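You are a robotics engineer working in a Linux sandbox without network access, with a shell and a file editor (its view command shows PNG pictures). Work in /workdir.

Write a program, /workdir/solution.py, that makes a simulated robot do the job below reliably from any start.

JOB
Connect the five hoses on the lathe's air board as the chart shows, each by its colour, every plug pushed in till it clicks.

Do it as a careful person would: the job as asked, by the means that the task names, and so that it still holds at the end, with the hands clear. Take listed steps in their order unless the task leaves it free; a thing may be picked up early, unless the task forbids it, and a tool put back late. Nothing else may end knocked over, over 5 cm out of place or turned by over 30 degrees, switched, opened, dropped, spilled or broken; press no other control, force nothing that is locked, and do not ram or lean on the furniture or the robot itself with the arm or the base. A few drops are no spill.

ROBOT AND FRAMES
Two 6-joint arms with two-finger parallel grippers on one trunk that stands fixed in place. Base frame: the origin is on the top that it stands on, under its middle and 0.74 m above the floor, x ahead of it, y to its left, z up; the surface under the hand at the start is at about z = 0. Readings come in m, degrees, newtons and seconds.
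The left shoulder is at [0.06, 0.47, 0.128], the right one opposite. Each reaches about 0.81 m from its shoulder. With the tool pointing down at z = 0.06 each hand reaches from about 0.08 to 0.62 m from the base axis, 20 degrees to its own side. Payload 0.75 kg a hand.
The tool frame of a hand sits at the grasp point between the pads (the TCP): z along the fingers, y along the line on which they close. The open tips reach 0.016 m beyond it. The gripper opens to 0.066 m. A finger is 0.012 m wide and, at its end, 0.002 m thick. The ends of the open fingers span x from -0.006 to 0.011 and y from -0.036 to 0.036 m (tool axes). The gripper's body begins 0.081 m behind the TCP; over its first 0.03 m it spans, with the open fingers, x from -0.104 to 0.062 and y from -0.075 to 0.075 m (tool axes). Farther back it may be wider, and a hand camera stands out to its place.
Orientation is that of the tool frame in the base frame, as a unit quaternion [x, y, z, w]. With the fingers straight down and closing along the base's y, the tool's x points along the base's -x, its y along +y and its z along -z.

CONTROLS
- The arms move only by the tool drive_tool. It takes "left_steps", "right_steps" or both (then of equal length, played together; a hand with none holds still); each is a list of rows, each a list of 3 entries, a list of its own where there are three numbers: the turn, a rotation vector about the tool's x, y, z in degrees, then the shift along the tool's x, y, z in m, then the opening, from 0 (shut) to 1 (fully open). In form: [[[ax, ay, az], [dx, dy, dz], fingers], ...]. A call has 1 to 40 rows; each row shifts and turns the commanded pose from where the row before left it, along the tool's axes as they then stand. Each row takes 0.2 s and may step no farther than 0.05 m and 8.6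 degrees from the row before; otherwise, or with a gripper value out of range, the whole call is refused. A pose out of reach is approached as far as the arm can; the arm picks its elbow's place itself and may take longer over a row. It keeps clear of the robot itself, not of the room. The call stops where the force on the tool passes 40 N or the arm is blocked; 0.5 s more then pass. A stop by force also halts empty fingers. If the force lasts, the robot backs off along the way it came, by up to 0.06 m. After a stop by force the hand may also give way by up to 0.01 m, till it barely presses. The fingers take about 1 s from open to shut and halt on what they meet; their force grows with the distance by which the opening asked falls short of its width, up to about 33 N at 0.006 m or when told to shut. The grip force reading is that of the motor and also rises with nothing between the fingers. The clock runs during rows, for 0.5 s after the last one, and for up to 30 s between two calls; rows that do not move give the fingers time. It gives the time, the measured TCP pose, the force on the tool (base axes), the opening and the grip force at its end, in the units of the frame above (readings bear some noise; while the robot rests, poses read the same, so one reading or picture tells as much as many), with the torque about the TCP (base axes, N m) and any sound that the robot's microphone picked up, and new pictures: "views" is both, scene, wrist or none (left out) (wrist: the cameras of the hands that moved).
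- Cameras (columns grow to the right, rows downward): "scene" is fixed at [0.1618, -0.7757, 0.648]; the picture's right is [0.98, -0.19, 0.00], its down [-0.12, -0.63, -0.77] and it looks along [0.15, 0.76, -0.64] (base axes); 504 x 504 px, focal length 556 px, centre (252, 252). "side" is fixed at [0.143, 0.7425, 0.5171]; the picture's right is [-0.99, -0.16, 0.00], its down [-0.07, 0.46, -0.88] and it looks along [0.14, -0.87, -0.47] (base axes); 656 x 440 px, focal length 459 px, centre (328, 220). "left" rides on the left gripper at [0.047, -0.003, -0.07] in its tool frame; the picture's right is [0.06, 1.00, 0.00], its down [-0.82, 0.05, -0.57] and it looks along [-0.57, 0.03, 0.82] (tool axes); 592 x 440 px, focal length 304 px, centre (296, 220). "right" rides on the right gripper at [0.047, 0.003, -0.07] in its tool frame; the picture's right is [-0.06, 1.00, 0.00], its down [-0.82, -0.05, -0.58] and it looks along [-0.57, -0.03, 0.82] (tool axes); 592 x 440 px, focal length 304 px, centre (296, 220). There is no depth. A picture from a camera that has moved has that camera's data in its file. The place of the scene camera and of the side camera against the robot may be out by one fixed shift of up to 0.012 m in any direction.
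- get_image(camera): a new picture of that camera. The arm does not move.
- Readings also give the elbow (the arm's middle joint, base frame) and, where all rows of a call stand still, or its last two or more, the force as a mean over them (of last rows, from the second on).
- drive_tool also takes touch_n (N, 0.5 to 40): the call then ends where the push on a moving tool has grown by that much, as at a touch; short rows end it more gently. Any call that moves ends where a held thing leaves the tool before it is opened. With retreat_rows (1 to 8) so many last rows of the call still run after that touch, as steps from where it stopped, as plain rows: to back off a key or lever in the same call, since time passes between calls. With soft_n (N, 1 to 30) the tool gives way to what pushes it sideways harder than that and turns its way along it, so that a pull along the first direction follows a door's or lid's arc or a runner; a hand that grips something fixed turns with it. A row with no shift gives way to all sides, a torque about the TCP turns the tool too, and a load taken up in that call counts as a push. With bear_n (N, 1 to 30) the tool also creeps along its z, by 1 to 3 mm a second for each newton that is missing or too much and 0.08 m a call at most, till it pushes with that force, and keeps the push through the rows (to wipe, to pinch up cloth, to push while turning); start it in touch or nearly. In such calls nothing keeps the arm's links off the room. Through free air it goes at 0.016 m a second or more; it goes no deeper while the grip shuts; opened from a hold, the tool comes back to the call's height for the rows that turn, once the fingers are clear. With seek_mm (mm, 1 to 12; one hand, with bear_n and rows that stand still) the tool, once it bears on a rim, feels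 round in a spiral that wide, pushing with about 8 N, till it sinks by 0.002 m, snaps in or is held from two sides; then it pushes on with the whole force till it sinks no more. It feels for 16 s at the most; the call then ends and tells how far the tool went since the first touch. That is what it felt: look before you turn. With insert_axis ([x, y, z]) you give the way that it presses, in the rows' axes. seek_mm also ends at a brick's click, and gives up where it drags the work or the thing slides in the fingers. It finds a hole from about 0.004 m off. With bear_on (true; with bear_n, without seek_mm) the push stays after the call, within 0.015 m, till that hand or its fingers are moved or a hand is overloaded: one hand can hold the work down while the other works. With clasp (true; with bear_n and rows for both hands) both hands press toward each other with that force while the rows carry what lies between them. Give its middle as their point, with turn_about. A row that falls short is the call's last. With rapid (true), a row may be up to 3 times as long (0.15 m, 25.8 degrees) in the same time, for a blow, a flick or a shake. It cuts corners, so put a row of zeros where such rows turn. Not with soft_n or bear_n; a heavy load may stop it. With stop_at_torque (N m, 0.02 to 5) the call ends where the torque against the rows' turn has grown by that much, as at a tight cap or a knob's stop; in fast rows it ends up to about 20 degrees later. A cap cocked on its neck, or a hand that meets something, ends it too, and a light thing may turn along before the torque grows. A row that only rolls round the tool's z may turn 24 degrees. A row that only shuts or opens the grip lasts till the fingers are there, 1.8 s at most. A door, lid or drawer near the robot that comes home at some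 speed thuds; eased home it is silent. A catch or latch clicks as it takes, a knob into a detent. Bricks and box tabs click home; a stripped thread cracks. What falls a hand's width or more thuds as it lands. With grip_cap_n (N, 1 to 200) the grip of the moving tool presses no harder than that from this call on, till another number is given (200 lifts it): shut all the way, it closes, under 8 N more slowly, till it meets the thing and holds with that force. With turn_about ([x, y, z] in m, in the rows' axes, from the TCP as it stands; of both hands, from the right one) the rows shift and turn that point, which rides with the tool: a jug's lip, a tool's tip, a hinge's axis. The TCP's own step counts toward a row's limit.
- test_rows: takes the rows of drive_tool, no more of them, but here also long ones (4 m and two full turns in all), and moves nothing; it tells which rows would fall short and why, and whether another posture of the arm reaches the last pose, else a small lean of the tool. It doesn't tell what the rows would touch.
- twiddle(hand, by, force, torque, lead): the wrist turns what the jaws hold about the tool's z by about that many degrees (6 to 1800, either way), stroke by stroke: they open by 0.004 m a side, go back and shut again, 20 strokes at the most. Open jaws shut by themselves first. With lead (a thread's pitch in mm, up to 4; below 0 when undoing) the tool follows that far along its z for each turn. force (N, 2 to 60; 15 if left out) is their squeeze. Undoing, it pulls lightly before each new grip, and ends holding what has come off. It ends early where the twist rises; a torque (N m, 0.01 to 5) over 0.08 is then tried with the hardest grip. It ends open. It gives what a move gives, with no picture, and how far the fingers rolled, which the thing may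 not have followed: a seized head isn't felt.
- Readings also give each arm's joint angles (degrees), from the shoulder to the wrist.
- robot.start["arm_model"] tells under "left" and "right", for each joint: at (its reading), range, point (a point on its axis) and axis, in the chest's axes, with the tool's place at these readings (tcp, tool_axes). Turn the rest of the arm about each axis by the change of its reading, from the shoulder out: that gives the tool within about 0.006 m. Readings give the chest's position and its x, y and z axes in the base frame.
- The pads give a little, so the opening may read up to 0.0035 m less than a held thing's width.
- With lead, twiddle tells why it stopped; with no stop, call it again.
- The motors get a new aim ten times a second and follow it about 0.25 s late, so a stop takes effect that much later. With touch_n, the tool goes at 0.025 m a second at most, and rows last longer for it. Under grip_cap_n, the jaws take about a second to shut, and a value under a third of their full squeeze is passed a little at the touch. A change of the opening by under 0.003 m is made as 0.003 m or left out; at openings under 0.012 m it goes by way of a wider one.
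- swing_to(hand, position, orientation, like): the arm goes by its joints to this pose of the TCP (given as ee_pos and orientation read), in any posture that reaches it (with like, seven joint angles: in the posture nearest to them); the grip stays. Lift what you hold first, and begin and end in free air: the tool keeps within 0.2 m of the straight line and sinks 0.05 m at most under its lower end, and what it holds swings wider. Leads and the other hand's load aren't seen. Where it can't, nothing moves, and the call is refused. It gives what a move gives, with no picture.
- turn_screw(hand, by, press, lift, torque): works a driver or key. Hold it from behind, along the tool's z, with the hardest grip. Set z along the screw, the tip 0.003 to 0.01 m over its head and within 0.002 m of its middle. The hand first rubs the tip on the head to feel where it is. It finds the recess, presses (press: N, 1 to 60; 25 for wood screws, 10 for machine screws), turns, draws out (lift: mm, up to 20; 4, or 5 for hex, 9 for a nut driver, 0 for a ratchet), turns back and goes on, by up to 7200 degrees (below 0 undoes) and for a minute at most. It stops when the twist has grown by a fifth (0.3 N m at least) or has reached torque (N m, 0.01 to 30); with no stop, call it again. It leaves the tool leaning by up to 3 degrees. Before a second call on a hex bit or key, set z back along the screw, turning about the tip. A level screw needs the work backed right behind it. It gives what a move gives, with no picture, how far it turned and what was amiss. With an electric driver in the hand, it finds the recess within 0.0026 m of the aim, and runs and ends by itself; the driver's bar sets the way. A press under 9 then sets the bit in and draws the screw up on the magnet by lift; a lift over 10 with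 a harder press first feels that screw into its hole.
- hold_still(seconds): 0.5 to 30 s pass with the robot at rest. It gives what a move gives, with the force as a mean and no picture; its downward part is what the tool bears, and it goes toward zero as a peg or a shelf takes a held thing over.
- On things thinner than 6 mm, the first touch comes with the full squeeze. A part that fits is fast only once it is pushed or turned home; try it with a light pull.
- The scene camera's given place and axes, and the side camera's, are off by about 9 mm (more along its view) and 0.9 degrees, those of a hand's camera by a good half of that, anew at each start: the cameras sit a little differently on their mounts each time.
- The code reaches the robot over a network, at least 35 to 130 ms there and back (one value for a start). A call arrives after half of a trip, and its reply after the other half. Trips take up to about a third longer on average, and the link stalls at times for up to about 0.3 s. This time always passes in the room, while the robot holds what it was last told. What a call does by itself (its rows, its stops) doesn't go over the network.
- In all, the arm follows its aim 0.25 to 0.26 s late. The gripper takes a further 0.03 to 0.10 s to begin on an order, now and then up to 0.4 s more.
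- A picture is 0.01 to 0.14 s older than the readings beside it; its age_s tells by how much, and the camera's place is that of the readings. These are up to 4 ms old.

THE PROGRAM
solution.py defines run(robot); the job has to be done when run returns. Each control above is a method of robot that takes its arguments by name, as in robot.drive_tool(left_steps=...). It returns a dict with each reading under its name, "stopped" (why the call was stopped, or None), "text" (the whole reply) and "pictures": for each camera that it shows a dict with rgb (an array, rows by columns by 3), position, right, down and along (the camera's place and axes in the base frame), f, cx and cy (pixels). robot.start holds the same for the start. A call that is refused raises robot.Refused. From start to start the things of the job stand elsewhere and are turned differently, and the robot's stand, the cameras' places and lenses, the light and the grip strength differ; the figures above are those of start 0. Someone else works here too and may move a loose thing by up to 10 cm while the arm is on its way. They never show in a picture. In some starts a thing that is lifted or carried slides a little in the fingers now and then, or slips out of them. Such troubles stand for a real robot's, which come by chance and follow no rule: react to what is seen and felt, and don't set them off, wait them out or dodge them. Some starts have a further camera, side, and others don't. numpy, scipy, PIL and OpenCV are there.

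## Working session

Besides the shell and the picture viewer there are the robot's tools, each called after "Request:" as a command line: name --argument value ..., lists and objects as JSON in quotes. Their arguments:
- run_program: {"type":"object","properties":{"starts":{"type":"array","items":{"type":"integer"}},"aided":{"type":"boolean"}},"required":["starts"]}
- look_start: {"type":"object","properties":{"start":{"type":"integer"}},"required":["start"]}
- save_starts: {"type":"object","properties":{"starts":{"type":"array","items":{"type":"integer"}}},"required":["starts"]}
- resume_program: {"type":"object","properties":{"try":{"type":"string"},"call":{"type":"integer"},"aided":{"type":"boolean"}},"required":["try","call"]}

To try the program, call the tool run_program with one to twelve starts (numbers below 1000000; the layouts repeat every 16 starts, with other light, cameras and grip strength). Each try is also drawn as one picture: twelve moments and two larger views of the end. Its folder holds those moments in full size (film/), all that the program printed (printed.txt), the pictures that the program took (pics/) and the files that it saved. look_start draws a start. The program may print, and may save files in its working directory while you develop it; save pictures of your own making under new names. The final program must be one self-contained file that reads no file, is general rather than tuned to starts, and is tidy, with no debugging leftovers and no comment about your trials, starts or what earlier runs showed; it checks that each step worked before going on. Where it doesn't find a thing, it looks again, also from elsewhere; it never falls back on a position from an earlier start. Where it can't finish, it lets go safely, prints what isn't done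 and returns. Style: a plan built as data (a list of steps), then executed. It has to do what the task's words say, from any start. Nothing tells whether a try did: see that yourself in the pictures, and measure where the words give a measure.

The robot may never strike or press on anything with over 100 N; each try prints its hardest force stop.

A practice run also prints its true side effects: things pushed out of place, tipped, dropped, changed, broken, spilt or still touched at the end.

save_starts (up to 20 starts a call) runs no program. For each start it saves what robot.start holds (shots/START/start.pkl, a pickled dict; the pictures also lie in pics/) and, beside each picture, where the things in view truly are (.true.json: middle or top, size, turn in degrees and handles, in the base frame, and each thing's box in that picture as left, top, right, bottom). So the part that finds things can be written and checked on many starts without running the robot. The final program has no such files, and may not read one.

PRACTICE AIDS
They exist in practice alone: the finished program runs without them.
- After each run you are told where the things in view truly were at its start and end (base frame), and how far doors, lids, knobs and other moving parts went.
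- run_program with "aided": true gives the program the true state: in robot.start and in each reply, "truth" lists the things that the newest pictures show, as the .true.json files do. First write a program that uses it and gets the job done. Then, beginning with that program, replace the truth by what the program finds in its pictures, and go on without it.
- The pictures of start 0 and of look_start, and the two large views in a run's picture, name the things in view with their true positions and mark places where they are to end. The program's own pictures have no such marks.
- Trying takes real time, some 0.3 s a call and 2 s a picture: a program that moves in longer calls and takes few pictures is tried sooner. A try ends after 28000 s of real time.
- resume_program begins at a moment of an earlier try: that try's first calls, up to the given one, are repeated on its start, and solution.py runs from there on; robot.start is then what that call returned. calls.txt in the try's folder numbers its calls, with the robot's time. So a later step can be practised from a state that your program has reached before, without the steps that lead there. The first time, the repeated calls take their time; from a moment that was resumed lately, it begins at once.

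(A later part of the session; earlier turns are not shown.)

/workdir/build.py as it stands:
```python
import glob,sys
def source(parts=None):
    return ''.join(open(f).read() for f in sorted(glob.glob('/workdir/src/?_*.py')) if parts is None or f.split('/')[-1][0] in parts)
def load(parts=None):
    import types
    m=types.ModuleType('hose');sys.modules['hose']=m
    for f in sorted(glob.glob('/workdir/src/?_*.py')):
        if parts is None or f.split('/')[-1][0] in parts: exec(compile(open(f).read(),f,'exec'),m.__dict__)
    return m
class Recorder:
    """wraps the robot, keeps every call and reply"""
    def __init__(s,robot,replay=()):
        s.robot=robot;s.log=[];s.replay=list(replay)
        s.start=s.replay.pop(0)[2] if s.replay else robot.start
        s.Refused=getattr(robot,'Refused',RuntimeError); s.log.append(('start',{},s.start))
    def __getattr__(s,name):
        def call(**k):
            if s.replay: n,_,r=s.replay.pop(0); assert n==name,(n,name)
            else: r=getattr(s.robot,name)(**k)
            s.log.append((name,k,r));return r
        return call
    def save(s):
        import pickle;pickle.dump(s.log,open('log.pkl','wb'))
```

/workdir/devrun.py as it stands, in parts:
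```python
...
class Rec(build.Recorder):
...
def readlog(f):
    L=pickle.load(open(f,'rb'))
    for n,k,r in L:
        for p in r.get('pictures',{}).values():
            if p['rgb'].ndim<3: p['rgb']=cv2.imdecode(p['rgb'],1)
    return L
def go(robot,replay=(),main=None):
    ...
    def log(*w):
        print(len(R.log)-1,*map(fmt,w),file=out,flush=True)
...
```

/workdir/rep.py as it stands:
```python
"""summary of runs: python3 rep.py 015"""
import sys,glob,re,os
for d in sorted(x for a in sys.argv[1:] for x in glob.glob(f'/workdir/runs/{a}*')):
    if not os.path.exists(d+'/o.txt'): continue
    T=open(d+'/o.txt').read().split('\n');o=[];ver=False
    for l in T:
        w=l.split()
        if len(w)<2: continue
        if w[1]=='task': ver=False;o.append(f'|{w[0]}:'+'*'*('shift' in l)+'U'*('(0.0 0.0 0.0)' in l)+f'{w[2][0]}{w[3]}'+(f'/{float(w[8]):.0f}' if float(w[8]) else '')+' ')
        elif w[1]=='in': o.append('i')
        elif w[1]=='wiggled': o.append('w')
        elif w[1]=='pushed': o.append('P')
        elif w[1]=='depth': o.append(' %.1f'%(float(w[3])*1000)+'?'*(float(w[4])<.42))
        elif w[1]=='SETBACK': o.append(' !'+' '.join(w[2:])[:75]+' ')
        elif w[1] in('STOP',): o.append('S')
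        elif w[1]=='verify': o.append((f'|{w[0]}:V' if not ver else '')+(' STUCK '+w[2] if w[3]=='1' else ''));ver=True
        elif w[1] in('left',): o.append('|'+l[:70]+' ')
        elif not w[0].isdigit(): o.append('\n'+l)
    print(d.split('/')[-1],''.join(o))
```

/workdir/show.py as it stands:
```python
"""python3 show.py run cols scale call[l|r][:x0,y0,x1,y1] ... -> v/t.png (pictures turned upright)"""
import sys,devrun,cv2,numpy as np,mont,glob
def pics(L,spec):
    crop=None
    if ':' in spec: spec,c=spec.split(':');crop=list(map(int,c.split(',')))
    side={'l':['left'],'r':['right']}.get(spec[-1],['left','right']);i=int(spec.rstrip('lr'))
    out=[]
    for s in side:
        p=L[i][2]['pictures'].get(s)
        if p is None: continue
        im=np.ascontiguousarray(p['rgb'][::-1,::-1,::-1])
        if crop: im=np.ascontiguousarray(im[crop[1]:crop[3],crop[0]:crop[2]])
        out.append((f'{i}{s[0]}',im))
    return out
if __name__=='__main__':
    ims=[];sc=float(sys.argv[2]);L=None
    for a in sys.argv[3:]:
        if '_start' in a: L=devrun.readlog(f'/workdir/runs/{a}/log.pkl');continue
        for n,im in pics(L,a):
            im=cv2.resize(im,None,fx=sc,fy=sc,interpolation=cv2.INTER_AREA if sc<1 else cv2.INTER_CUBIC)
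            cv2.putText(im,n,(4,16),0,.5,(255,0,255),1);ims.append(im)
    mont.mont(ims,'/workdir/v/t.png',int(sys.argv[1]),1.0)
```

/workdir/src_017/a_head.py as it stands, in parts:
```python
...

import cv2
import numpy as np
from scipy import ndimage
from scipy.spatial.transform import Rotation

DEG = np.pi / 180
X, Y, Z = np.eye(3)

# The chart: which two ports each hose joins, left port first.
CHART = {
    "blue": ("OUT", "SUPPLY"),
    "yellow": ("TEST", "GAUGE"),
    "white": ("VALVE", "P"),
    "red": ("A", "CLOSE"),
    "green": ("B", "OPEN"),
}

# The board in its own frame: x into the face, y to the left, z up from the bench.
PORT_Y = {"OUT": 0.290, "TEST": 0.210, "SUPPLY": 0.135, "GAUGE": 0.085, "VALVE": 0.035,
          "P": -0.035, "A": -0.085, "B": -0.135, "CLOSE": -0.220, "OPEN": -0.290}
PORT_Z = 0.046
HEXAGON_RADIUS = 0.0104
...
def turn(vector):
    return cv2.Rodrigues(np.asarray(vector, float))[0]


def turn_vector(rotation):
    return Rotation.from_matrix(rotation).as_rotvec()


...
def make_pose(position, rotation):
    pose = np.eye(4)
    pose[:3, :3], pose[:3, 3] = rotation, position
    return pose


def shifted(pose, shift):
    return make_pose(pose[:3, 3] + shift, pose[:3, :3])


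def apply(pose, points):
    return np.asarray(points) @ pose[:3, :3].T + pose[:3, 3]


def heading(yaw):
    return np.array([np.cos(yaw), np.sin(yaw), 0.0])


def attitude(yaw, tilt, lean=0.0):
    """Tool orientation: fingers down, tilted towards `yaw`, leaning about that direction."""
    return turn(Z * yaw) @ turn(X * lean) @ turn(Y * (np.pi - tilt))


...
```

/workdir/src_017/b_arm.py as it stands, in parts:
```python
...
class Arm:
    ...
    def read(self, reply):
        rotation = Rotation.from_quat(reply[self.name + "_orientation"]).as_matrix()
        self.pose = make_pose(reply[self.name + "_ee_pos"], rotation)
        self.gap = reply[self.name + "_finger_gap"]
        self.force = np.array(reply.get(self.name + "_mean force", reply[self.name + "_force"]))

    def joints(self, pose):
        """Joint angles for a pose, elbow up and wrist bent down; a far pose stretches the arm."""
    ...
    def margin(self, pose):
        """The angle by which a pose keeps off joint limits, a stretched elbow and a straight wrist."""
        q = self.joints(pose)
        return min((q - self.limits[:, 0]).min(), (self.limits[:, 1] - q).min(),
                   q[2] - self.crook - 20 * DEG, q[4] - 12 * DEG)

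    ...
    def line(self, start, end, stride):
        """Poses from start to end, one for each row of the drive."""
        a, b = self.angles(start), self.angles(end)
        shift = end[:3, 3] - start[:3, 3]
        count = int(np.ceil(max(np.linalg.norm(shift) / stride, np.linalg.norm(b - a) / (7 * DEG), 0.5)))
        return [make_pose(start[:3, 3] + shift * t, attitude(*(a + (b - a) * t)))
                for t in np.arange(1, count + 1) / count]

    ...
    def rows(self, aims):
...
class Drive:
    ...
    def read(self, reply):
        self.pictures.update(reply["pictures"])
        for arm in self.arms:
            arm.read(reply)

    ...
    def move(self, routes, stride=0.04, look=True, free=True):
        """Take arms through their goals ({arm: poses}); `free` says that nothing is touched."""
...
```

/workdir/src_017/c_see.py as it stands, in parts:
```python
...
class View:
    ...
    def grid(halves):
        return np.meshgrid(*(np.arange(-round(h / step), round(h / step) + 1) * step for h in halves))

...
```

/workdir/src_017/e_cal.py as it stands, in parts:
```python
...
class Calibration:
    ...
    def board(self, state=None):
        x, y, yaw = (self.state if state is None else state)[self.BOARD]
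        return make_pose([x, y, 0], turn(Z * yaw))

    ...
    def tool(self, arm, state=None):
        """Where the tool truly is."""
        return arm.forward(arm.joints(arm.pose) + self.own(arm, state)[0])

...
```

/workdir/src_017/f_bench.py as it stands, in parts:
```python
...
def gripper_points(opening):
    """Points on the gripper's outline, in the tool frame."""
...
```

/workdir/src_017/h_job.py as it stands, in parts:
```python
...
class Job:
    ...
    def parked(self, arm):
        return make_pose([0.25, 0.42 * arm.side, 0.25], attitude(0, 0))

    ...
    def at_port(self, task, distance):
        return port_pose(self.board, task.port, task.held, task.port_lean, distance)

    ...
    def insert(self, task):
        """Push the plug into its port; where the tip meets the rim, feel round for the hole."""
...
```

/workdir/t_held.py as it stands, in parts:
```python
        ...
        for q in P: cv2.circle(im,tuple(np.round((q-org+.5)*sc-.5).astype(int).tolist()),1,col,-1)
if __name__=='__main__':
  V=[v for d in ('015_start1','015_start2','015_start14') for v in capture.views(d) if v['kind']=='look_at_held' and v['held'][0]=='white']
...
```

```bash
cd /workdir && grep -E "^(5[3-7]|10[89]|11[0-2]|12[7-9]|13[01]|15[7-9]|20[0-4]|50[3-5]|58[6-9]|590) " runs/017_start2/o.txt | grep -v bench | cut -c1-200; python3 - <<'E'
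import devrun,numpy as np
np.set_printoptions(precision=3,suppress=True,linewidth=200)
L=devrun.readlog('/workdir/runs/017_start2/log.pkl')
for i in (55,56,57,110,111,112,129,130,131,203,204):
    r=L[i][2];print(i,r['right_ee_pos'],r['right_finger_gap'],r['right_force'],r['right_joint angles'],r['stopped'],[ (k,v) for k,v in r.items() if 'out of reach' in k])
for d,i in (('017_start2',159),('017_start2',158),('017_start10',57),('017_start10',58)):
    L=devrun.readlog(f'/workdir/runs/{d}/log.pkl');r=L[i][2];print(i,r['right_ee_pos'],r['right_joint angles'],[ (k,v) for k,v in r.items() if 'out of reach' in k])
E
python3 show.py 3 0.8 017_start2 54r 55r 129r 203r 268r 504l
```

```text
53 task right A (-20.1 -305.1 7.3) 20.00 0.0000 0.0000 -10.00 None 
54 hover 0.0015 (-19.4 -305.4 7.1) (-984.8 -170.5 33.5) 0.73 0.0300
55 close (-19.4 -305.8 6.0) (-983.7 -179.4 12.2) 0.71
56 down (1.4 1.3 11.5) (2.5 0.9 6.3)
57 SETBACK the fingers did not close on the red sleeve
108 task right A (-22.8 -267.1 7.5) 20.00 0.0000 0.0000 -10.00 None 
109 hover 0.0014 (-22.4 -267.6 7.2) (-999.6 11.3 26.1) 0.73 0.0300
110 close (-22.6 -267.7 5.5) (-999.9 0.9 14.6) 0.71
111 down (0.2 -0.2 0.7) (-0.2 0.6 6.5)
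127 task right P (286.5 92.5 7.3) 20.00 -28.00 0.0000 -1.06 22.50 
128 hover 0.0017 (286.1 93.6 7.6) (86.8 995.5 37.0) 0.74 0.0300
129 close (286.3 94.3 6.5) (98.7 994.6 -31.7) 0.62
130 down (0.4 2.5 10.8) (0.6 -0.3 4.3)
131 SETBACK the fingers did not close on the white sleeve
157 task right B (-20.0 -359.8 6.9) 20.00 28.00 0.0000 -8.04 None 
158 hover 0.0030 (-17.9 -361.0 7.0) (-999.1 -27.0 31.4) 0.73 0.0300
159 SETBACK the arm stopped short: right hand out of reach, approached as far as the arm can
200 task right B (-12.4 -292.4 6.8) 20.00 0.0000 0.0000 -10.00 None 
201 hover 0.0023 (-10.9 -293.4 7.2) (-963.9 263.3 38.9) 0.70 0.0300
202 close (-10.6 -293.8 6.2) (-964.2 264.4 20.3) 0.67
203 down (0.1 0.3 12.0) (1.5 0.2 7.2)
204 SETBACK the fingers did not close on the green sleeve
503 task left GAUGE (-13.4 83.4 7.7) 28.00 20.00 0.0000 -8.46 None 
504 SETBACK the yellow plug is no longer where it was seen
586 task right B (-14.2 -289.3 6.9) 20.00 0.0000 0.0000 -1.00 None 
587 hover 0.0028 (-12.8 -290.9 6.9) (-958.8 279.4 51.5) 0.68 0.0300
588 close (-13.6 -290.8 5.4) (-959.6 279.7 31.8) 0.68
589 down (0.5 -0.5 11.9) (0.8 0.1 6.8)
590 SETBACK the fingers did not close on the green sleeve
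55 [-0.0089, -0.3062, 0.041] 0.0316 [-0.4, 0.9, 5.5] [92.3, -19.2, 0.0, 151.2, 22.5, 54.5, -110.3] None []
56 [-0.008, -0.3051, 0.0267] 0.0316 [2.5, 0.9, 6.3] [91.8, -16.5, 0.0, 152.7, 24.1, 50.1, -113.9] None [('right hand out of reach, approached as far as the arm can', "row 4 (row 4: the arm would meet the robot's body; short by 0.006 m and 0.0 degrees)")]
57 [-0.0086, -0.3056, 0.0262] 0.0102 [0.8, 0.6, 12.0] [91.7, -16.5, 0.0, 153.0, 24.6, 50.0, -115.0] None []
110 [-0.0139, -0.2716, 0.0388] 0.0316 [-1.0, 0.1, 6.7] [93.1, -13.7, 0.0, 146.9, 24.2, 50.6, -101.6] None []
111 [-0.0128, -0.2698, 0.0157] 0.0316 [-0.2, 0.6, 6.5] [92.1, -9.5, 0.0, 149.4, 28.2, 43.7, -108.6] None []
112 [-0.0128, -0.2698, 0.0152] 0.0136 [-0.1, 0.2, 8.2] [92.1, -9.4, 0.0, 149.4, 28.3, 43.6, -108.6] None []
129 [0.2831, 0.0863, 0.0589] 0.0226 [4.3, 17.5, -2.2] [75.8, 37.4, 0.0, 74.0, -33.4, 46.1, 5.5] None []
130 [0.281, 0.0898, 0.0306] 0.0226 [0.6, -0.3, 4.3] [76.2, 40.6, 0.0, 73.8, -35.3, 44.6, 8.6] None []
131 [0.2794, 0.09, 0.0291] 0.0 [-0.2, -1.0, 4.9] [76.2, 40.6, 0.0, 74.0, -35.1, 44.1, 8.3] None []
203 [-0.0013, -0.2969, 0.0273] 0.0316 [1.5, 0.2, 7.2] [89.7, -21.3, 0.0, 156.4, 26.7, 43.7, -93.4] None [('right hand out of reach, approached as far as the arm can', "row 4 (row 4: the arm would meet the robot's body; short by 0.006 m and 0.0 degrees)")]
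204 [-0.0019, -0.2945, 0.029] 0.0 [3.5, 0.9, 12.4] [89.9, -21.6, 0.0, 156.2, 27.0, 43.5, -93.4] None []
159 [-0.0124, -0.3541, 0.0964] [107.2, -17.5, 0.0, 139.7, 10.1, 84.5, -73.9] [('right hand out of reach, approached as far as the arm can', "row 1 (row 1: the arm would meet the robot's body; short by 0.012 m and 3.0 degrees)")]
158 [-0.0137, -0.3526, 0.103] [108.7, -18.0, 0.0, 138.5, 9.3, 86.0, -71.8] []
57 [0.187, -0.4127, 0.1036] [24.6, -39.1, 0.0, 147.6, -0.2, 72.1, 137.2] []
58 [0.1868, -0.4127, 0.0901] [27.6, -34.6, 0.0, 148.1, -2.4, 70.7, 141.1] [('right hand out of reach, approached as far as the arm can', "row 1 (row 1: the arm would meet the robot's body; short by 0.01 m and 3.0 degrees)")]
```

View /workdir/v/t.png

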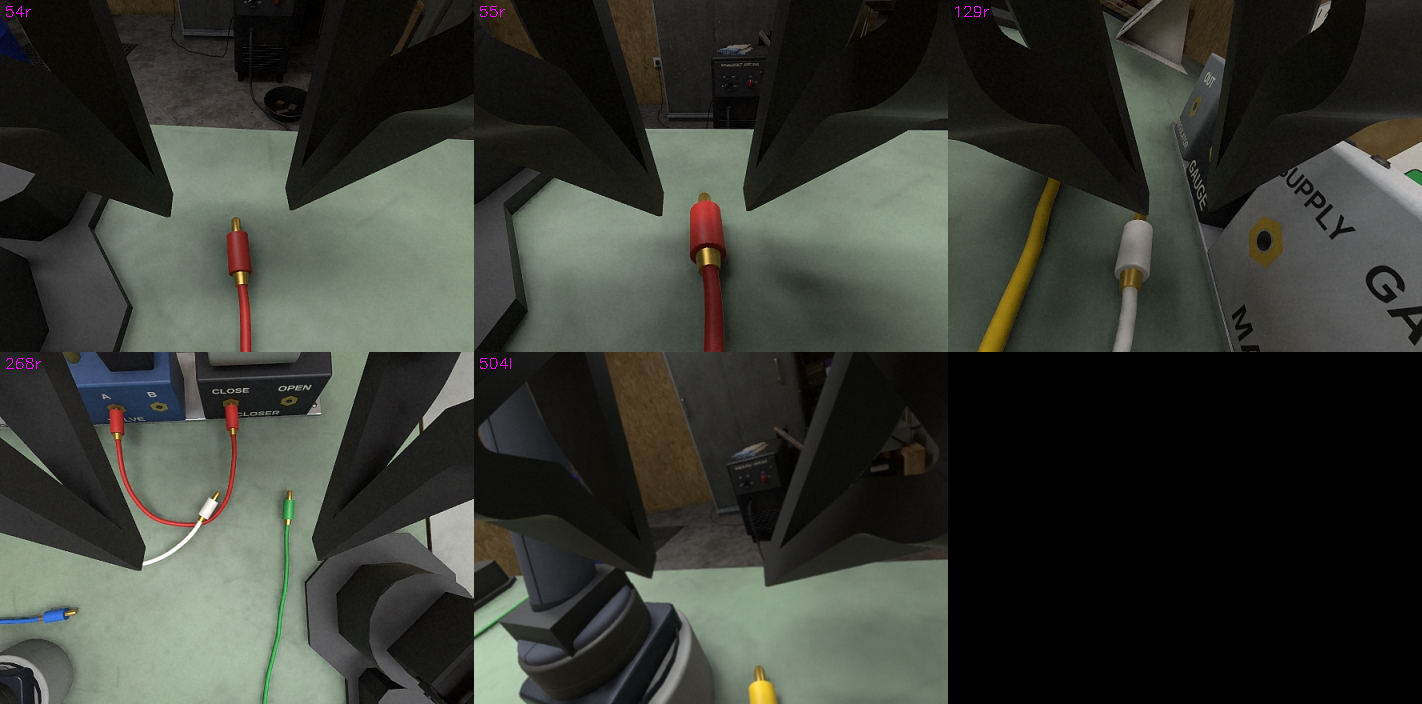

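```bash
cd /workdir && cat > exp5.py <<'E'
import numpy as np,pickle
def main(H,R):
    job=H.Job(R);D=H.DEG
    job.drive.move({a:[job.parked(a)] for a in job.arms},look=False)
    rng=np.random.default_rng(1);out=[]
    while len(out)<900:
        arm=job.arms[rng.random()<.7]
        if rng.random()<.7:
            r=rng.uniform(.1,.27);az=rng.uniform(-40,125)*D
            p=np.array([.06+r*np.cos(az),(.47-r*np.sin(az))*arm.side,0])
        else:
            p=np.array([rng.uniform(-.06,.16),rng.uniform(-.12,.2)*arm.side,0])
        p[2]=rng.choice([.018,.018,.05,.1,.28])
        pose=H.make_pose(p,H.attitude(rng.uniform(-180,180)*D,rng.uniform(-10,35)*D,rng.uniform(-30,30)*D))
        if arm.margin(pose)<2*D: continue
        via=H.shifted(pose,np.array([.12,-.05*arm.side if abs(p[1])>.25 else 0,.05]))
        path=arm.line(arm.pose,via,1)[3::4]+[via,pose];rows=[];a=arm.aim
        for b in path:
            rows.append([(H.turn_vector(a[:3,:3].T@b[:3,:3])/D).tolist(),(a[:3,:3].T@(b-a)[:3,3]).tolist(),.45]);a=b
        try: r=R.robot.test_rows(**{arm.name+'_steps':rows})
        except R.robot.Refused as e: r={'text':'REFUSED '+str(e)}
        out.append((arm.name,pose,len(rows),{k:v for k,v in r.items() if k!='pictures'}))
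    pickle.dump(out,open('samples.pkl','wb'))
E
cat > solution.py <<'E'
import sys;sys.path.insert(0,'/workdir')
import devrun,exp5
def run(robot): devrun.go(robot,(),exp5.main)
E
```

```text
(no output)
```

Request:
run_program --starts '[2]' --aided true

```text
start 2: the program ran to its end; ended at 101 s after 901 calls; force stops 0; side effects: none; picture: runs/019_start2/film.png
truly, at the start (base frame, m): blue hose middle [0.063, 0.131, 0.004]; blue hose plug middle [0.045, 0.301, 0.007], turned -121.0 degrees; blue hose plug middle [0.081, -0.039, 0.007], turned -108.0 degrees; yellow hose middle [0.239, 0.151, 0.004]; yellow hose plug middle [0.228, 0.321, 0.007], turned -116.0 degrees; yellow hose plug middle [0.251, -0.02, 0.007], turned -120.0 degrees; white hose middle [0.272, -0.077, 0.004]; white hose plug middle [0.289, 0.093, 0.007], turned -134.0 degrees; white hose plug middle [0.254, -0.247, 0.007], turned -132.0 degrees; red hose middle [0.198, -0.186, 0.004]; red hose plug middle [0.201, -0.016, 0.007], turned -132.0 degrees; red hose plug middle [0.203, -0.357, 0.007], turned -161.0 degrees; green hose middle [0.204, -0.279, 0.007]; green hose plug middle [0.245, -0.114, 0.008], turned 68.0 degrees; green hose plug middle [0.185, -0.449, 0.007], turned -116.0 degrees; hose chart middle [0.544, -0.06, 0.193], turned -90.0 degrees
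truly, at the end (base frame, m): blue hose middle [0.063, 0.131, 0.004]; blue hose plug middle [0.045, 0.301, 0.007], turned -121.0 degrees; blue hose plug middle [0.081, -0.039, 0.007], turned -108.0 degrees; yellow hose middle [0.239, 0.151, 0.004]; yellow hose plug middle [0.228, 0.321, 0.007], turned -116.0 degrees; yellow hose plug middle [0.251, -0.02, 0.007], turned -120.0 degrees; white hose middle [0.272, -0.077, 0.004]; white hose plug middle [0.289, 0.093, 0.007], turned -134.0 degrees; white hose plug middle [0.254, -0.247, 0.007], turned -132.0 degrees; red hose middle [0.198, -0.186, 0.004]; red hose plug middle [0.201, -0.016, 0.007], turned -132.0 degrees; red hose plug middle [0.203, -0.357, 0.007], turned -161.0 degrees; green hose middle [0.204, -0.279, 0.007]; green hose plug middle [0.245, -0.114, 0.008], turned 68.0 degrees; green hose plug middle [0.185, -0.449, 0.007], turned -116.0 degrees; black filter knob middle [0.0, 0.71, 0.159], turned -90.0 degrees
```

```bash
cd /workdir && cat > t_self.py <<'E'
import pickle,numpy as np,build,re,collections
np.set_printoptions(precision=3,suppress=True,linewidth=200)
S=pickle.load(open('runs/019_start2/samples.pkl','rb'))
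print(S[0][3].keys())
c=collections.Counter(re.sub(r'[\d.]+','#',s[3]['text'])[:260] for s in S)
for k,v in c.most_common(9): print(v,k,'\n')
for s in S:
    if 'body' in s[3]['text']: print(s[2],s[3]);break
E
python3 t_self.py
```

```text
dict_keys(['stopped', 'text', 'every row is in reach', 'truth'])
608 every row is in reach 

96 right hand would fall short: row # (row #: the arm would meet the robot's body; short by # m and # degrees; no clear posture reaches the last pose from here) 

44 left hand would fall short: row # (row #: the arm would meet the robot's body; short by # m and # degrees; no clear posture reaches the last pose from here) 

17 right hand would fall short: row # (row #: joint # at its end (# is at the shoulder); short by # m and # degrees; another posture of the arm reaches the last pose) 

11 right hand would fall short: row # (row #: the arm would meet the robot's body; short by # m and # degrees; no clear posture reaches the last pose from here; it does with the tool turned by [-#, #, #] degrees about the base axes) 

11 right hand would fall short: row # (row #: the arm would meet the robot's body; short by # m and # degrees; no clear posture reaches the last pose from here; it does with the tool turned by [#, #, -#] degrees about the base axes) 

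10 left hand would fall short: row # (row #: joint # at its end (# is at the shoulder); short by # m and # degrees; another posture of the arm reaches the last pose) 

9 right hand would fall short: row # (row #: the arm would meet the robot's body; short by # m and # degrees; no clear posture reaches the last pose from here; it does with the tool turned by [-#, #, -#] degrees about the base axes) 

8 right hand would fall short: row # (row #: the arm would meet the robot's body; short by # m and # degrees; no clear posture reaches the last pose from here; it does with the tool turned by [#, #, #] degrees about the base axes) 

5 {'stopped': None, 'text': "left hand would fall short: row 5 (row 5: the arm would meet the robot's body; short by 0.041 m and 0.0 degrees; no clear posture reaches the last pose from here; it does with the tool turned by [-6.0, 29.0, 1.0] degrees about the base axes)", 'left hand would fall short': "row 5 (row 5: the arm would meet the robot's body; short by 0.041 m and 0.0 degrees; no clear posture reaches the last pose from here; it does with the tool turned by [-6.0, 29.0, 1.0] degrees about the base axes)", 'truth': [{'name': 'blue hose', 'centre': [0.063, 0.131, 0.004], 'corners': [[0.048, 0.28, 0.007], [0.079, -0.018, 0.007], [0.079, -0.018, 0.007], [0.048, 0.28, 0.007]], 'top_z': 0.007}, {'name': 'blue hose plug', 'centre': [0.045, 0.301, 0.007], 'size': [0.015, 0.015, 0.046], 'yaw': -121.0, 'tilt': 90, 'foot_top_z': [0.0, 0.015]}, {'name': 'blue hose plug', 'centre': [0.081, -0.039, 0.007], 'size': [0.015, 0.015, 0.046], 'yaw': -108.0, 'tilt': 90, 'foot_top_z': [0.0, 0.015]}, {'name': 'yellow hose', 'centre': [0.239, 0.151, 0.004], 'corners': [[0.229, 0.301, 0.007], [0.249, 0.001, 0.007], [0.249, 0.001, 0.007], [0.229, 0.301, 0.007]], 'top_z':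 0.007}, {'name': 'yellow hose plug', 'centre': [0.228, 0.321, 0.007], 'size': [0.015, 0.015, 0.046], 'yaw': -116.0, 'tilt': 90, 'foot_top_z': [0.0, 0.015]}, {'name': 'yellow hose plug', 'centre': [0.251, -0.02, 0.007], 'size': [0.015, 0.015, 0.046], 'yaw': -120.0, 'tilt': 90, 'foot_top_z': [0.0, 0.015]}, {'name': 'white hose', 'centre': [0.272, -0.077, 0.004], 'corners': [[0.256, -0.226, 0.007], [0.256, -0.226, 0.007], [0.287, 0.073, 0.007], [0.287, 0.073, 0.007]], 'top_z': 0.007}, {'name': 'white hose plug', 'centre': [0.289, 0.093, 0.007], 'size': [0.015, 0.015, 0.046], 'yaw': -134.0, 'tilt': 90, 'foot_top_z': [0.0, 0.015]}, {'name': 'white hose plug', 'centre': [0.254, -0.247, 0.007], 'size': [0.015, 0.015, 0.046], 'yaw': -132.0, 'tilt': 90, 'foot_top_z': [0.0, 0.015]}, {'name': 'red hose', 'centre': [0.198, -0.186, 0.004], 'corners': [[0.199, -0.037, 0.007], [0.203, -0.336, 0.007], [0.203, -0.336, 0.007], [0.199, -0.037, 0.007]], 'top_z': 0.007}, {'name': 'red hose plug', 'centre': [0.201, -0.016, 0.007], 'size': [0.015, 0.015, 0.046], 'yaw': -132.0, 'tilt': 90, 'foot_top_z': [0.0, 0.015]}, {'name': 'red hose plug', 'centre': [0.203, -0.357, 0.007], 'size': [0.015, 0.015, 0.046], 'yaw': -161.0, 'tilt': 90, 'foot_top_z': [0.0, 0.015]}, {'name': 'green hose', 'centre': [0.204, -0.279, 0.007], 'corners': [[0.185, -0.428, 0.007], [0.185, -0.428, 0.007], [0.239, -0.134, 0.008], [0.239, -0.134, 0.008]], 'top_z': 0.009}, {'name': 'green hose plug', 'centre': [0.245, -0.114, 0.008], 'size': [0.015, 0.015, 0.046], 'yaw': 68.0, 'tilt': 89, 'foot_top_z': [0.0, 0.016]}, {'name': 'green hose plug', 'centre': [0.185, -0.449, 0.007], 'size': [0.015, 0.015, 0.046], 'yaw': -116.0, 'tilt': 90, 'foot_top_z': [0.0, 0.015]}, {'name': 'g clamp', 'centre': [0.55, 0.4, 0.013], 'size': [0.194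, 0.099, 0.027], 'yaw': -105.0, 'tilt': 0, 'foot_top_z': [0.0, 0.027], 'handles': [[0.581, 0.366, 0.01]]}]}
```

```bash
cd /workdir && cat > t_self.py <<'E'
import pickle,numpy as np,build,re,collections,devrun
from scipy.optimize import differential_evolution
np.set_printoptions(precision=3,suppress=True,linewidth=200)
H=build.load();D=H.DEG
S=pickle.load(open('runs/019_start2/samples.pkl','rb'));st=devrun.readlog('runs/019_start2/log.pkl')[0][2]
A={n:H.Arm(n,st) for n in('left','right')}
R=[];oth=collections.Counter()
for n,pose,k,r in S:
    t=r['text']
    if 'every row' in t: bad=0
    elif re.search(rf"row {k}: the arm would meet",t) : bad=1
    else: oth[re.sub(r'[\d.]+','#',t.split('(',1)[1])[:50]]+=1; bad=-1
    R.append((A[n],pose,bad,t))
print(oth,A['left'].limits/D)
for a,p,b,t in [r for r in R if r[2]<0 and 'at its end' in r[3]][:6]: print(a.name,a.joints(p)/D,t[:120])
R=[r for r in R if r[2]>=0]
G=H.gripper_points(.03)
def feats(a,pose):
    P=H.apply(pose,G);q=a.joints(pose)
    el=a.shoulder+a.lengths[0]*(H.turn(H.Z*q[0])@H.turn(H.Y*(q[1]+a.crook)))[:,2]
    u=el-a.shoulder;t=np.clip((P-a.shoulder)@u/(u@u),0,1)
    return P,np.hypot(*(P-a.shoulder)[:,:2].T),np.linalg.norm(P-a.shoulder-t[:,None]*u,axis=1),q
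if __name__=='__main__':
    import matplotlib;matplotlib.use('Agg');import matplotlib.pyplot as plt
    f,ax=plt.subplots(2,3,figsize=(15,9))
    for a,p,b,t in R:
        P,r,du,q=feats(a,p);c='r' if b else 'g'
        if abs(p[1,3])>.2:
            i=r.argmin();ax[0,0].plot(r[i],P[i,2],c+'.');ax[0,1].plot(du.min(),q[2]/D,c+'.');ax[0,2].plot(r.min(),q[2]/D,c+'.');ax[1,2].plot(q[4]/D,q[2]/D,c+'.')
        else:
            r=np.hypot(*P[:,:2].T);i=r.argmin();ax[1,0].plot(r[i],P[i,2],c+'.');ax[1,1].plot(*P[i,:2],c+'.')
    for x in ax.ravel(): x.grid()
    plt.tight_layout();plt.savefig('v/t.png',dpi=90)
E
python3 t_self.py
```

```text
Counter({'row #: joint # at its end (# is at the shoulder); ': 60, "row #: the arm would meet the robot's body; short ": 7, 'row #: the arm is stretched; short by # m and # de': 7, 'row #: joint #, # at its end (# is at the shoulder': 1}) [[-175.  175.]
 [-104.   70.]
 [   2.  178.]
 [-175.  175.]
 [-105.  126.]
 [-175.  175.]]
left [-78.889 -31.081 113.748 -14.956 123.369 145.241] left hand would fall short: row 8, 9, 10 (row 8: joint 5 at its end (1 is at the shoulder); short by 0.014 m and 20.0 de
left [-108.602  -38.76   113.436    6.871  105.123  169.199] left hand would fall short: row 5 (row 5: joint 6 at its end (1 is at the shoulder); short by 0.048 m and 0.0 degrees; a
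left [  54.47   -20.867  163.099  -51.004   33.204 -160.132] left hand would fall short: row 6 (row 6: joint 6 at its end (1 is at the shoulder); short by 0.053 m and 0.0 degrees; n
right [ 116.264  -20.017  104.594    6.444  121.425 -170.051] right hand would fall short: row 3, 4 (row 3: joint 5 at its end (1 is at the shoulder); short by 0.021 m and 7.0 degree
right [ 118.65    19.359  112.195  -30.983   63.196 -170.129] right hand would fall short: row 4 (row 4: joint 6 at its end (1 is at the shoulder); short by 0.11 m and 1.0 degrees; a
right [  92.741   38.247   76.214    4.317   87.82  -172.276] right hand would fall short: row 5 (row 5: joint 6 at its end (1 is at the shoulder); short by 0.127 m and 1.0 degrees; Traceback (most recent call last):
  File "/workdir/t_self.py", line 24, in <module>
    import matplotlib;matplotlib.use('Agg');import matplotlib.pyplot as plt
    ^^^^^^^^^^^^^^^^^
ModuleNotFoundError: No module named 'matplotlib'
```

View /workdir/v/t.png

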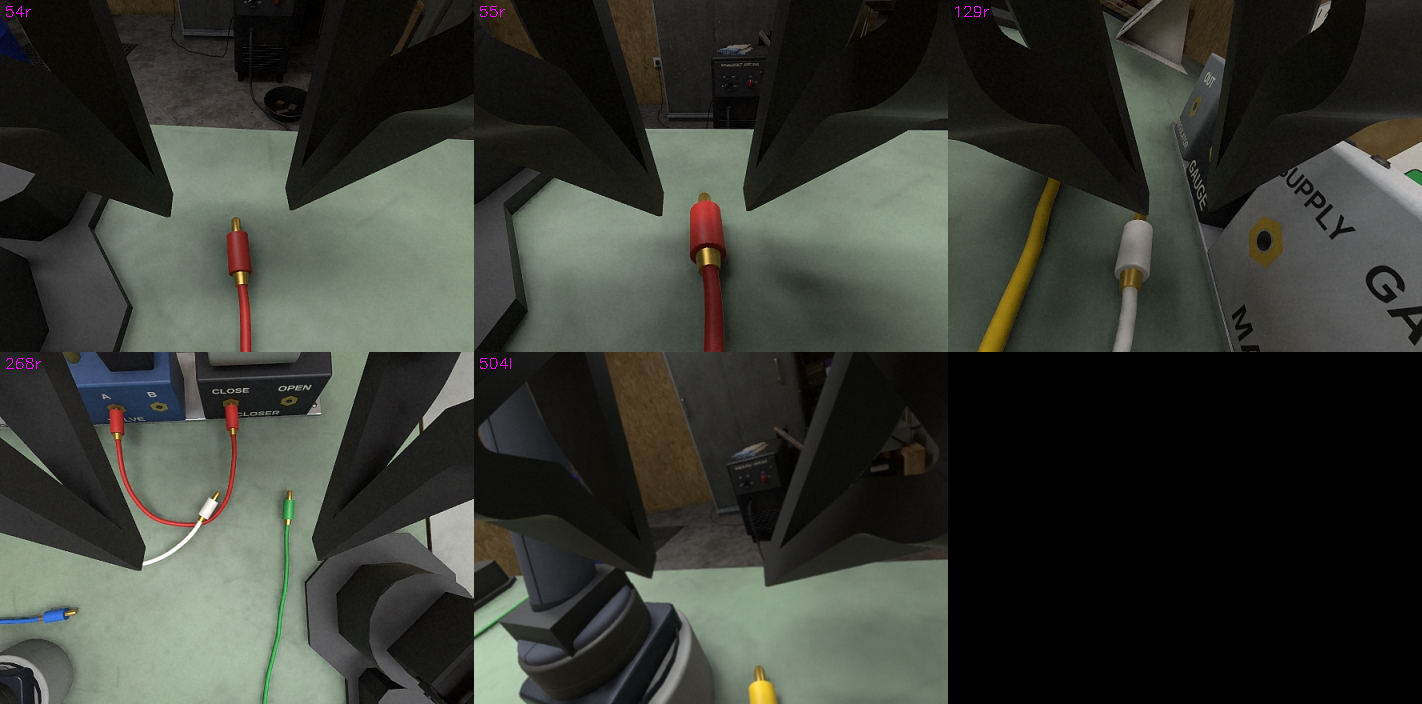

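```bash
cd /workdir && python3 - <<'E'
import re
s=open('t_self.py').read();s=s[:s.index("if __name__")].replace("print(oth,A['left'].limits/D)\n","").replace("for a,p,b,t in [r for r in R if r[2]<0 and 'at its end' in r[3]][:6]: print(a.name,a.joints(p)/D,t[:120])\n","")
s+='''
import cv2
def scatter(pts,xl,yl,name):
    im=np.full((400,460,3),255,np.uint8)
    for k in range(9):
        x=xl[0]+k*(xl[1]-xl[0])/8;y=yl[0]+k*(yl[1]-yl[0])/8
        cv2.line(im,(40+k*50,10),(40+k*50,370),(220,220,220));cv2.line(im,(40,370-k*45),(440,370-k*45),(220,220,220))
        cv2.putText(im,'%g'%round(x,3),(25+k*50,388),0,.35,(0,0,0));cv2.putText(im,'%g'%round(y,3),(0,373-k*45),0,.35,(0,0,0))
    for x,y,b in pts: cv2.circle(im,(int(40+400*(x-xl[0])/(xl[1]-xl[0])),int(370-360*(y-yl[0])/(yl[1]-yl[0]))),2,(0,0,255) if b else (0,150,0),-1)
    cv2.putText(im,name,(60,25),0,.5,(0,0,0));return im
if __name__=='__main__':
    P_=[[] for _ in range(6)]
    for a,p,b,t in R:
        P,r,du,q=feats(a,p)
        if abs(p[1,3])>.2:
            i=r.argmin();P_[0].append((r[i],P[i,2],b));P_[1].append((du.min(),q[2]/D,b));P_[2].append((r.min(),q[2]/D,b));P_[5].append((q[4]/D,q[2]/D,b))
        else:
            r=np.hypot(*P[:,:2].T);i=r.argmin();P_[3].append((r[i],P[i,2],b));P_[4].append((*P[i,:2],b))
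    ims=[scatter(p,*l) for p,l in zip(P_,[((0,.16),(0,.4),'r own, z'),((0,.16),(90,170),'d upper, elbow'),((0,.16),(90,170),'r own, elbow'),((0,.16),(0,.48),'r trunk, z'),((-.12,.12),(-.12,.12),'nearest xy'),((0,128),(90,170),'wrist, elbow')])]
    cv2.imwrite('v/t.png',np.vstack([np.hstack(ims[:3]),np.hstack(ims[3:])]))
'''
open('t_self.py','w').write(s)
E
python3 t_self.py
```

```text
(no output)
```

View /workdir/v/t.png

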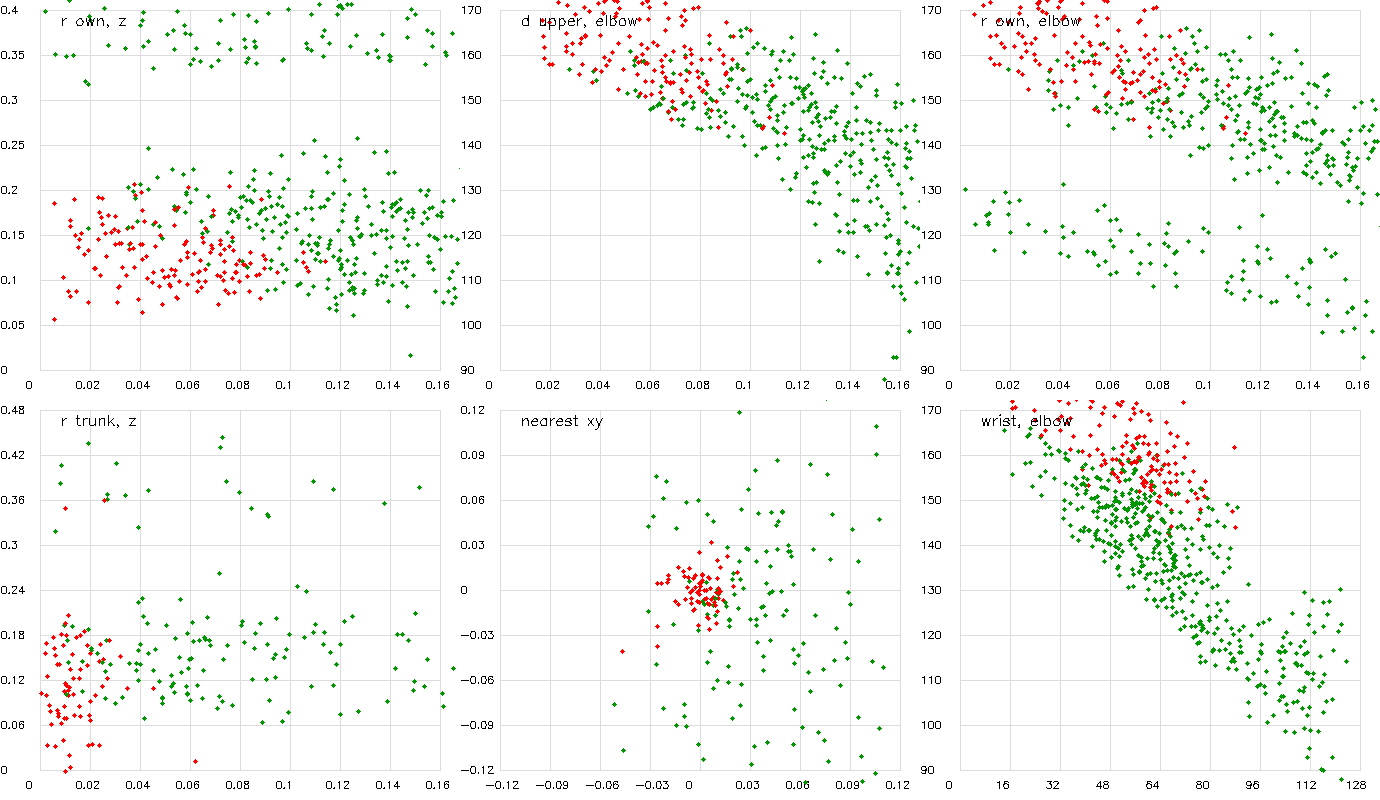

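```bash
cd /workdir && cat > t_self2.py <<'E'
from t_self import *
own=[r for r in R if abs(r[1][1,3])>.2];bad=np.array([r[2] for r in own],bool)
print(len(own),bad.sum())
B=np.array([H.apply(np.linalg.inv(p),[[*a.shoulder[:2],0],[*a.shoulder[:2],1]]) for a,p,b,t in own]) # column in tool frame
U=B[:,1]-B[:,0]
def dist(pts,h):
    t=np.clip(np.einsum('nkj,nj->nk',pts[None]-B[:,None,0],U),0,h)
    return np.linalg.norm(pts[None]-B[:,None,0]-t[...,None]*U[:,None],axis=2)
def model(v):
    h,x1,z1,r1,y2,x2,z2,r2,x3,z3,r3,x4,z4,r4=v
    pts=np.array([[x1,0,z1],[x2,y2,z2],[x2,-y2,z2],[x3,0,z3],[x4,0,z4]])
    return (dist(pts,h)-[r1,r2,r2,r3,r4]).min(1)
def loss(v):
    d=model(v);return np.sum(np.logaddexp(0,np.where(bad,d,-d)/.002))
r=differential_evolution(loss,[(.03,.2),(-.14,-.04),(-.16,-.06),(.04,.16),(0,.1),(-.05,.05),(-.14,-.05),(.04,.16),(0,.12),(-.16,-.04),(.04,.16),(-.03,.03),(-.25,-.1),(.04,.16)],seed=0,maxiter=300,tol=1e-4)
d=model(r.x);print(r.x,r.fun,((d>0)&bad).sum(),((d<0)&~bad).sum(),np.sort(d[bad])[-6:],np.sort(d[~bad])[:6])
E
python3 t_self2.py
```

```text
609 146
[ 0.03  -0.082 -0.119  0.132  0.032  0.002 -0.05   0.152  0.001 -0.04   0.151  0.016 -0.135  0.16 ] 50.80321939072757 11 9 [0.002 0.003 0.005 0.006 0.011 0.013] [-0.007 -0.007 -0.006 -0.004 -0.003 -0.002]
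```

```bash
cd /workdir && sed -n 136,143p runs/017_start2/calls.txt | cut -c1-150; cat > exp6.py <<'E'
import numpy as np
class Done(Exception): pass
def main(H,R):
    D=H.DEG;old=H.Job.carry
    def end(job,task,tag):
        r=R.get_image(camera='scene');t=job.tool(task.arm)[:3,3]
        P=[np.array(x['centre']+[x['tilt']/1000]) for x in r['truth'] if x['name']==task.colour+' hose plug']
        H.log(tag,t,[p for p in P if np.linalg.norm(p[:3]-t)>.05],task.arm.gap)
    def carry(job,task):
        if R.replay: return old(job,task)
        arm=task.arm;job.move({arm:[H.shifted(job.tool(arm),.09*H.Z)]},look=False)
        for z,back,extra,side in ((.28,.21,0,0),(.32,.21,0,1),(.36,.21,0,0),(.36,.21,0,1),(.34,.25,0,0),(.34,.25,0,1),(.32,.21,0,0),(.36,.17,0,0)):
            yaw=-22.5*D
            job.move({arm:[H.make_pose([.22,.0,.15],H.attitude(80*D,20*D))] if side==0 else [H.make_pose([.22,-.42,.15],H.attitude(-60*D,20*D))]},look=False,free=False)
            pose=job.board@H.make_pose(H.PORT_Y[task.port]*H.Y-back*H.heading(yaw)+z*H.Z,H.attitude(yaw,task.tilt+extra*D))
            H.log('---',z,back,side,arm.margin(pose)/D)
            H.log(job.move({arm:[pose]},stride=.03,look=False,free=False));end(job,task,'hang')
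            job.move({arm:[H.shifted(job.at_port(task,.065),.04*H.Z),job.at_port(task,.01)]},stride=.03,look=False,free=False);end(job,task,'laid')
            job.move({arm:[H.shifted(job.at_port(task,.07),.09*H.Z)]},look=False,free=False)
        raise Done
    H.Job.carry=carry
    try: H.run(R)
    except Done: pass
E
cat > solution.py <<'E'
import sys;sys.path.insert(0,'/workdir')
import devrun,exp6
def run(robot): devrun.go(robot,devrun.readlog('/workdir/runs/017_start2/log.pkl')[:141],exp6.main)
E
grep -E "^(13[6-9]|14[01]) " runs/017_start2/o.txt | cut -c1-80
```

```text
136 345.6 s drive_tool
137 355.2 s drive_tool
138 357.1 s drive_tool
139 358.8 s drive_tool
140 360.0 s drive_tool
141 366.2 s drive_tool
142 368.1 s drive_tool
143 369.4 s drive_tool
136 bench [[white (255.4 -241.7 7.6) -95 0.78 0.0300] [white (290.7 92.3 7.4) 84
136 task right OPEN (202.6 -95.7 7.5) 20.00 0.0000 0.0000 1.52 -22.50 
137 hover 0.0023 (202.5 -97.4 9.0) (167.0 983.7 66.8) 0.65 0.0300
138 close (202.6 -97.3 7.9) (178.3 980.0 88.9) 0.63
139 down (0.0 1.4 2.2) (0.9 0.3 4.8)
141 held (0.8 -0.2 12.6) (-968.0 12.3 250.7) 0.62 0.0136 [B]
```

Request:
resume_program --try "017_start2" --call 140 --aided true

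```text
start 2: the program ran to its end; ended at 1752 s after 581 calls; force stops 5, the hardest at 40 N; side effects: none; picture: runs/020_start2/film.png
truly, at the start (base frame, m): blue hose middle [0.063, 0.131, 0.004]; blue hose plug middle [0.045, 0.301, 0.007], turned -121.0 degrees; blue hose plug middle [0.081, -0.039, 0.007], turned -108.0 degrees; yellow hose middle [0.239, 0.151, 0.004]; yellow hose plug middle [0.228, 0.321, 0.007], turned -116.0 degrees; yellow hose plug middle [0.251, -0.02, 0.007], turned -120.0 degrees; white hose middle [0.272, -0.077, 0.004]; white hose plug middle [0.289, 0.093, 0.007], turned -134.0 degrees; white hose plug middle [0.254, -0.247, 0.007], turned -132.0 degrees; red hose middle [0.198, -0.186, 0.004]; red hose plug middle [0.201, -0.016, 0.007], turned -132.0 degrees; red hose plug middle [0.203, -0.357, 0.007], turned -161.0 degrees; green hose middle [0.204, -0.279, 0.007]; green hose plug middle [0.245, -0.114, 0.008], turned 68.0 degrees; green hose plug middle [0.185, -0.449, 0.007], turned -116.0 degrees; hose chart middle [0.544, -0.06, 0.193], turned -90.0 degrees
truly, at the end (base frame, m): blue hose middle [0.23, 0.155, 0.04]; blue hose plug middle [0.315, 0.23, 0.046], turned -94.0 degrees; blue hose plug middle [0.316, 0.075, 0.047], turned -94.0 degrees; yellow hose middle [0.229, 0.091, 0.037]; yellow hose plug middle [0.319, 0.15, 0.046], turned -172.0 degrees; yellow hose plug middle [0.314, 0.025, 0.046], turned -92.0 degrees; white hose middle [0.245, -0.026, 0.035]; white hose plug middle [0.314, -0.025, 0.046], turned -89.0 degrees; white hose plug middle [0.316, -0.095, 0.045], turned -80.0 degrees; red hose middle [0.228, -0.211, 0.033]; red hose plug middle [0.315, -0.28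, 0.045], turned -159.0 degrees; red hose plug middle [0.315, -0.145, 0.045], turned 37.0 degrees; green hose middle [0.229, -0.275, 0.044]; green hose plug middle [0.315, -0.35, 0.047], turned -94.0 degrees; green hose plug middle [0.315, -0.195, 0.045], turned -96.0 degrees; g clamp middle [0.55, 0.4, 0.013], turned -105.0 degrees
```

```bash
cd /workdir; python3 rep.py 020 | cut -c1-1500; grep -E "hang|laid|---" runs/020_start2/o.txt | head
```

```text
020_start2 |8:rCLOSE iP 8.8|33:UrCLOSE  8.5iP 8.6|53:rA  !the fingers did not close on the red sleeve |62:rA  !the fingers did not close on the red sleeve |71:rA  !the fingers did not close on the red sleeve |87:UrCLOSE  8.3iP 7.5|108:rA iP 8.5|127:rP/-28  !the fingers did not close on the white sleeve |136:rOPEN iP 8.1|154:rB  !the arm stopped short: right hand out of reach, approached as far as the ar |161:rB  !the arm stopped short: right hand out of reach, approached as far as the ar |168:rB  !the arm stopped short: right hand out of reach, approached as far as the ar |182:UrOPEN  8.1iP 10.1|202:rB  !the fingers did not close on the green sleeve |211:rB  !the fingers did not close on the green sleeve |220:rB  !the fingers did not close on the green sleeve |236:UrOPEN  9.7 !the arm stopped short: stopped in row 4 (right hand): the force on the tool  8.0? 10.6? 6.8?|251:rP/10 iP 8.1|279:UrP  8.2iP 8.2|307:UrP  8.2iP 7.9|334:UrP  7.9iP 7.8|361:UrP  7.6iP 8.2|388:UrP  8.2iP 7.2|418:UrP  7.3iP 8.1|445:UrP  8.3iP 8.0|472:UrP  8.2iP 9.9|502:UrP  9.8 !the arm stopped short: stopped in row 6 (right hand): the force on the tool  8.7|515:rVALVE iP 7.3|533:lTEST iwP 9.8|554:lGAUGE/20 iP 7.5|572:rOPEN iP 7.1|599:UrOPEN  7.0iP 6.7|619:rB iSP !the green plug has slipped  7.1|637:lOUT/-10 iwP 8.0|662:lSUPPLY iP 8.4|677:V 7.3 9.8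 7.3 7.4 STUCK P 9.1 !the arm stopped short: stopped in row 6 (right hand): the force on the tool  7.9 7.7 7.7 7.2 6.9 STUCK OPEN 6.7iP 7.9 7.3 10.0 8.4 7.3 7.3|7
```

```bash
cd /workdir && sed -i 's/    H.Job.carry=carry/    H.CONNECT[2]=carry/' exp6.py && python3 - <<'E'
# dry run: the replay must reach the experiment's first live call
import sys,os;sys.path.insert(0,'/workdir');os.chdir('/tmp')
import devrun,exp6,traceback
class Stop(Exception): pass
class Fake:
    def __getattr__(s,n):
        if n in('Refused',): return RuntimeError
        def f(**k): raise Stop(n)
        return f
try: devrun.go(Fake(),devrun.readlog('/workdir/runs/017_start2/log.pkl')[:141],exp6.main)
except Stop: print([f.name+':'+os.path.basename(f.filename) for f in traceback.extract_tb(sys.exc_info()[2])])
E
```

```text
['<module>:<stdin>', 'go:devrun.py', 'main:exp6.py', 'run:h_job.py', 'carry_out:h_job.py', 'carry:exp6.py', 'move:h_job.py', 'move:b_arm.py', 'send:b_arm.py', 'call:build.py', 'f:<stdin>']
```

Request:
resume_program --try "017_start2" --call 140 --aided true

```text
start 2: the program ran to its end; ended at 474 s after 49 calls; force stops 0; side effects: ab green hose a is still touched; picture: runs/021_start2/film.png
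truly, at the start (base frame, m): blue hose middle [0.063, 0.131, 0.004]; blue hose plug middle [0.045, 0.301, 0.007], turned -121.0 degrees; blue hose plug middle [0.081, -0.039, 0.007], turned -108.0 degrees; yellow hose middle [0.239, 0.151, 0.004]; yellow hose plug middle [0.228, 0.321, 0.007], turned -116.0 degrees; yellow hose plug middle [0.251, -0.02, 0.007], turned -120.0 degrees; white hose middle [0.272, -0.077, 0.004]; white hose plug middle [0.289, 0.093, 0.007], turned -134.0 degrees; white hose plug middle [0.254, -0.247, 0.007], turned -132.0 degrees; red hose middle [0.198, -0.186, 0.004]; red hose plug middle [0.201, -0.016, 0.007], turned -132.0 degrees; red hose plug middle [0.203, -0.357, 0.007], turned -161.0 degrees; green hose middle [0.204, -0.279, 0.007]; green hose plug middle [0.245, -0.114, 0.008], turned 68.0 degrees; green hose plug middle [0.185, -0.449, 0.007], turned -116.0 degrees; hose chart middle [0.544, -0.06, 0.193], turned -90.0 degrees
truly, at the end (base frame, m): blue hose middle [0.063, 0.131, 0.004]; blue hose plug middle [0.045, 0.301, 0.007], turned -121.0 degrees; blue hose plug middle [0.081, -0.039, 0.007], turned -108.0 degrees; yellow hose middle [0.239, 0.151, 0.004]; yellow hose plug middle [0.228, 0.321, 0.007], turned -116.0 degrees; yellow hose plug middle [0.251, -0.02, 0.007], turned -120.0 degrees; white hose middle [0.273, -0.077, 0.005]; white hose plug middle [0.293, 0.093, 0.007], turned -7.0 degrees; white hose plug middle [0.256, -0.247, 0.007], turned 174.0 degrees; red hose middle [0.228, -0.209, 0.038]; red hose plug middle [0.315, -0.28, 0.046], turned -105.0 degrees; red hose plug middle [0.316, -0.145, 0.047], turned 126.0 degrees; green hose middle [0.087, -0.314, 0.083]; green hose plug middle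 [0.237, -0.35, 0.138], turned -79.0 degrees; green hose plug middle [-0.043, -0.234, 0.01], turned 149.0 degrees; g clamp middle [0.55, 0.4, 0.013], turned -105.0 degrees
```

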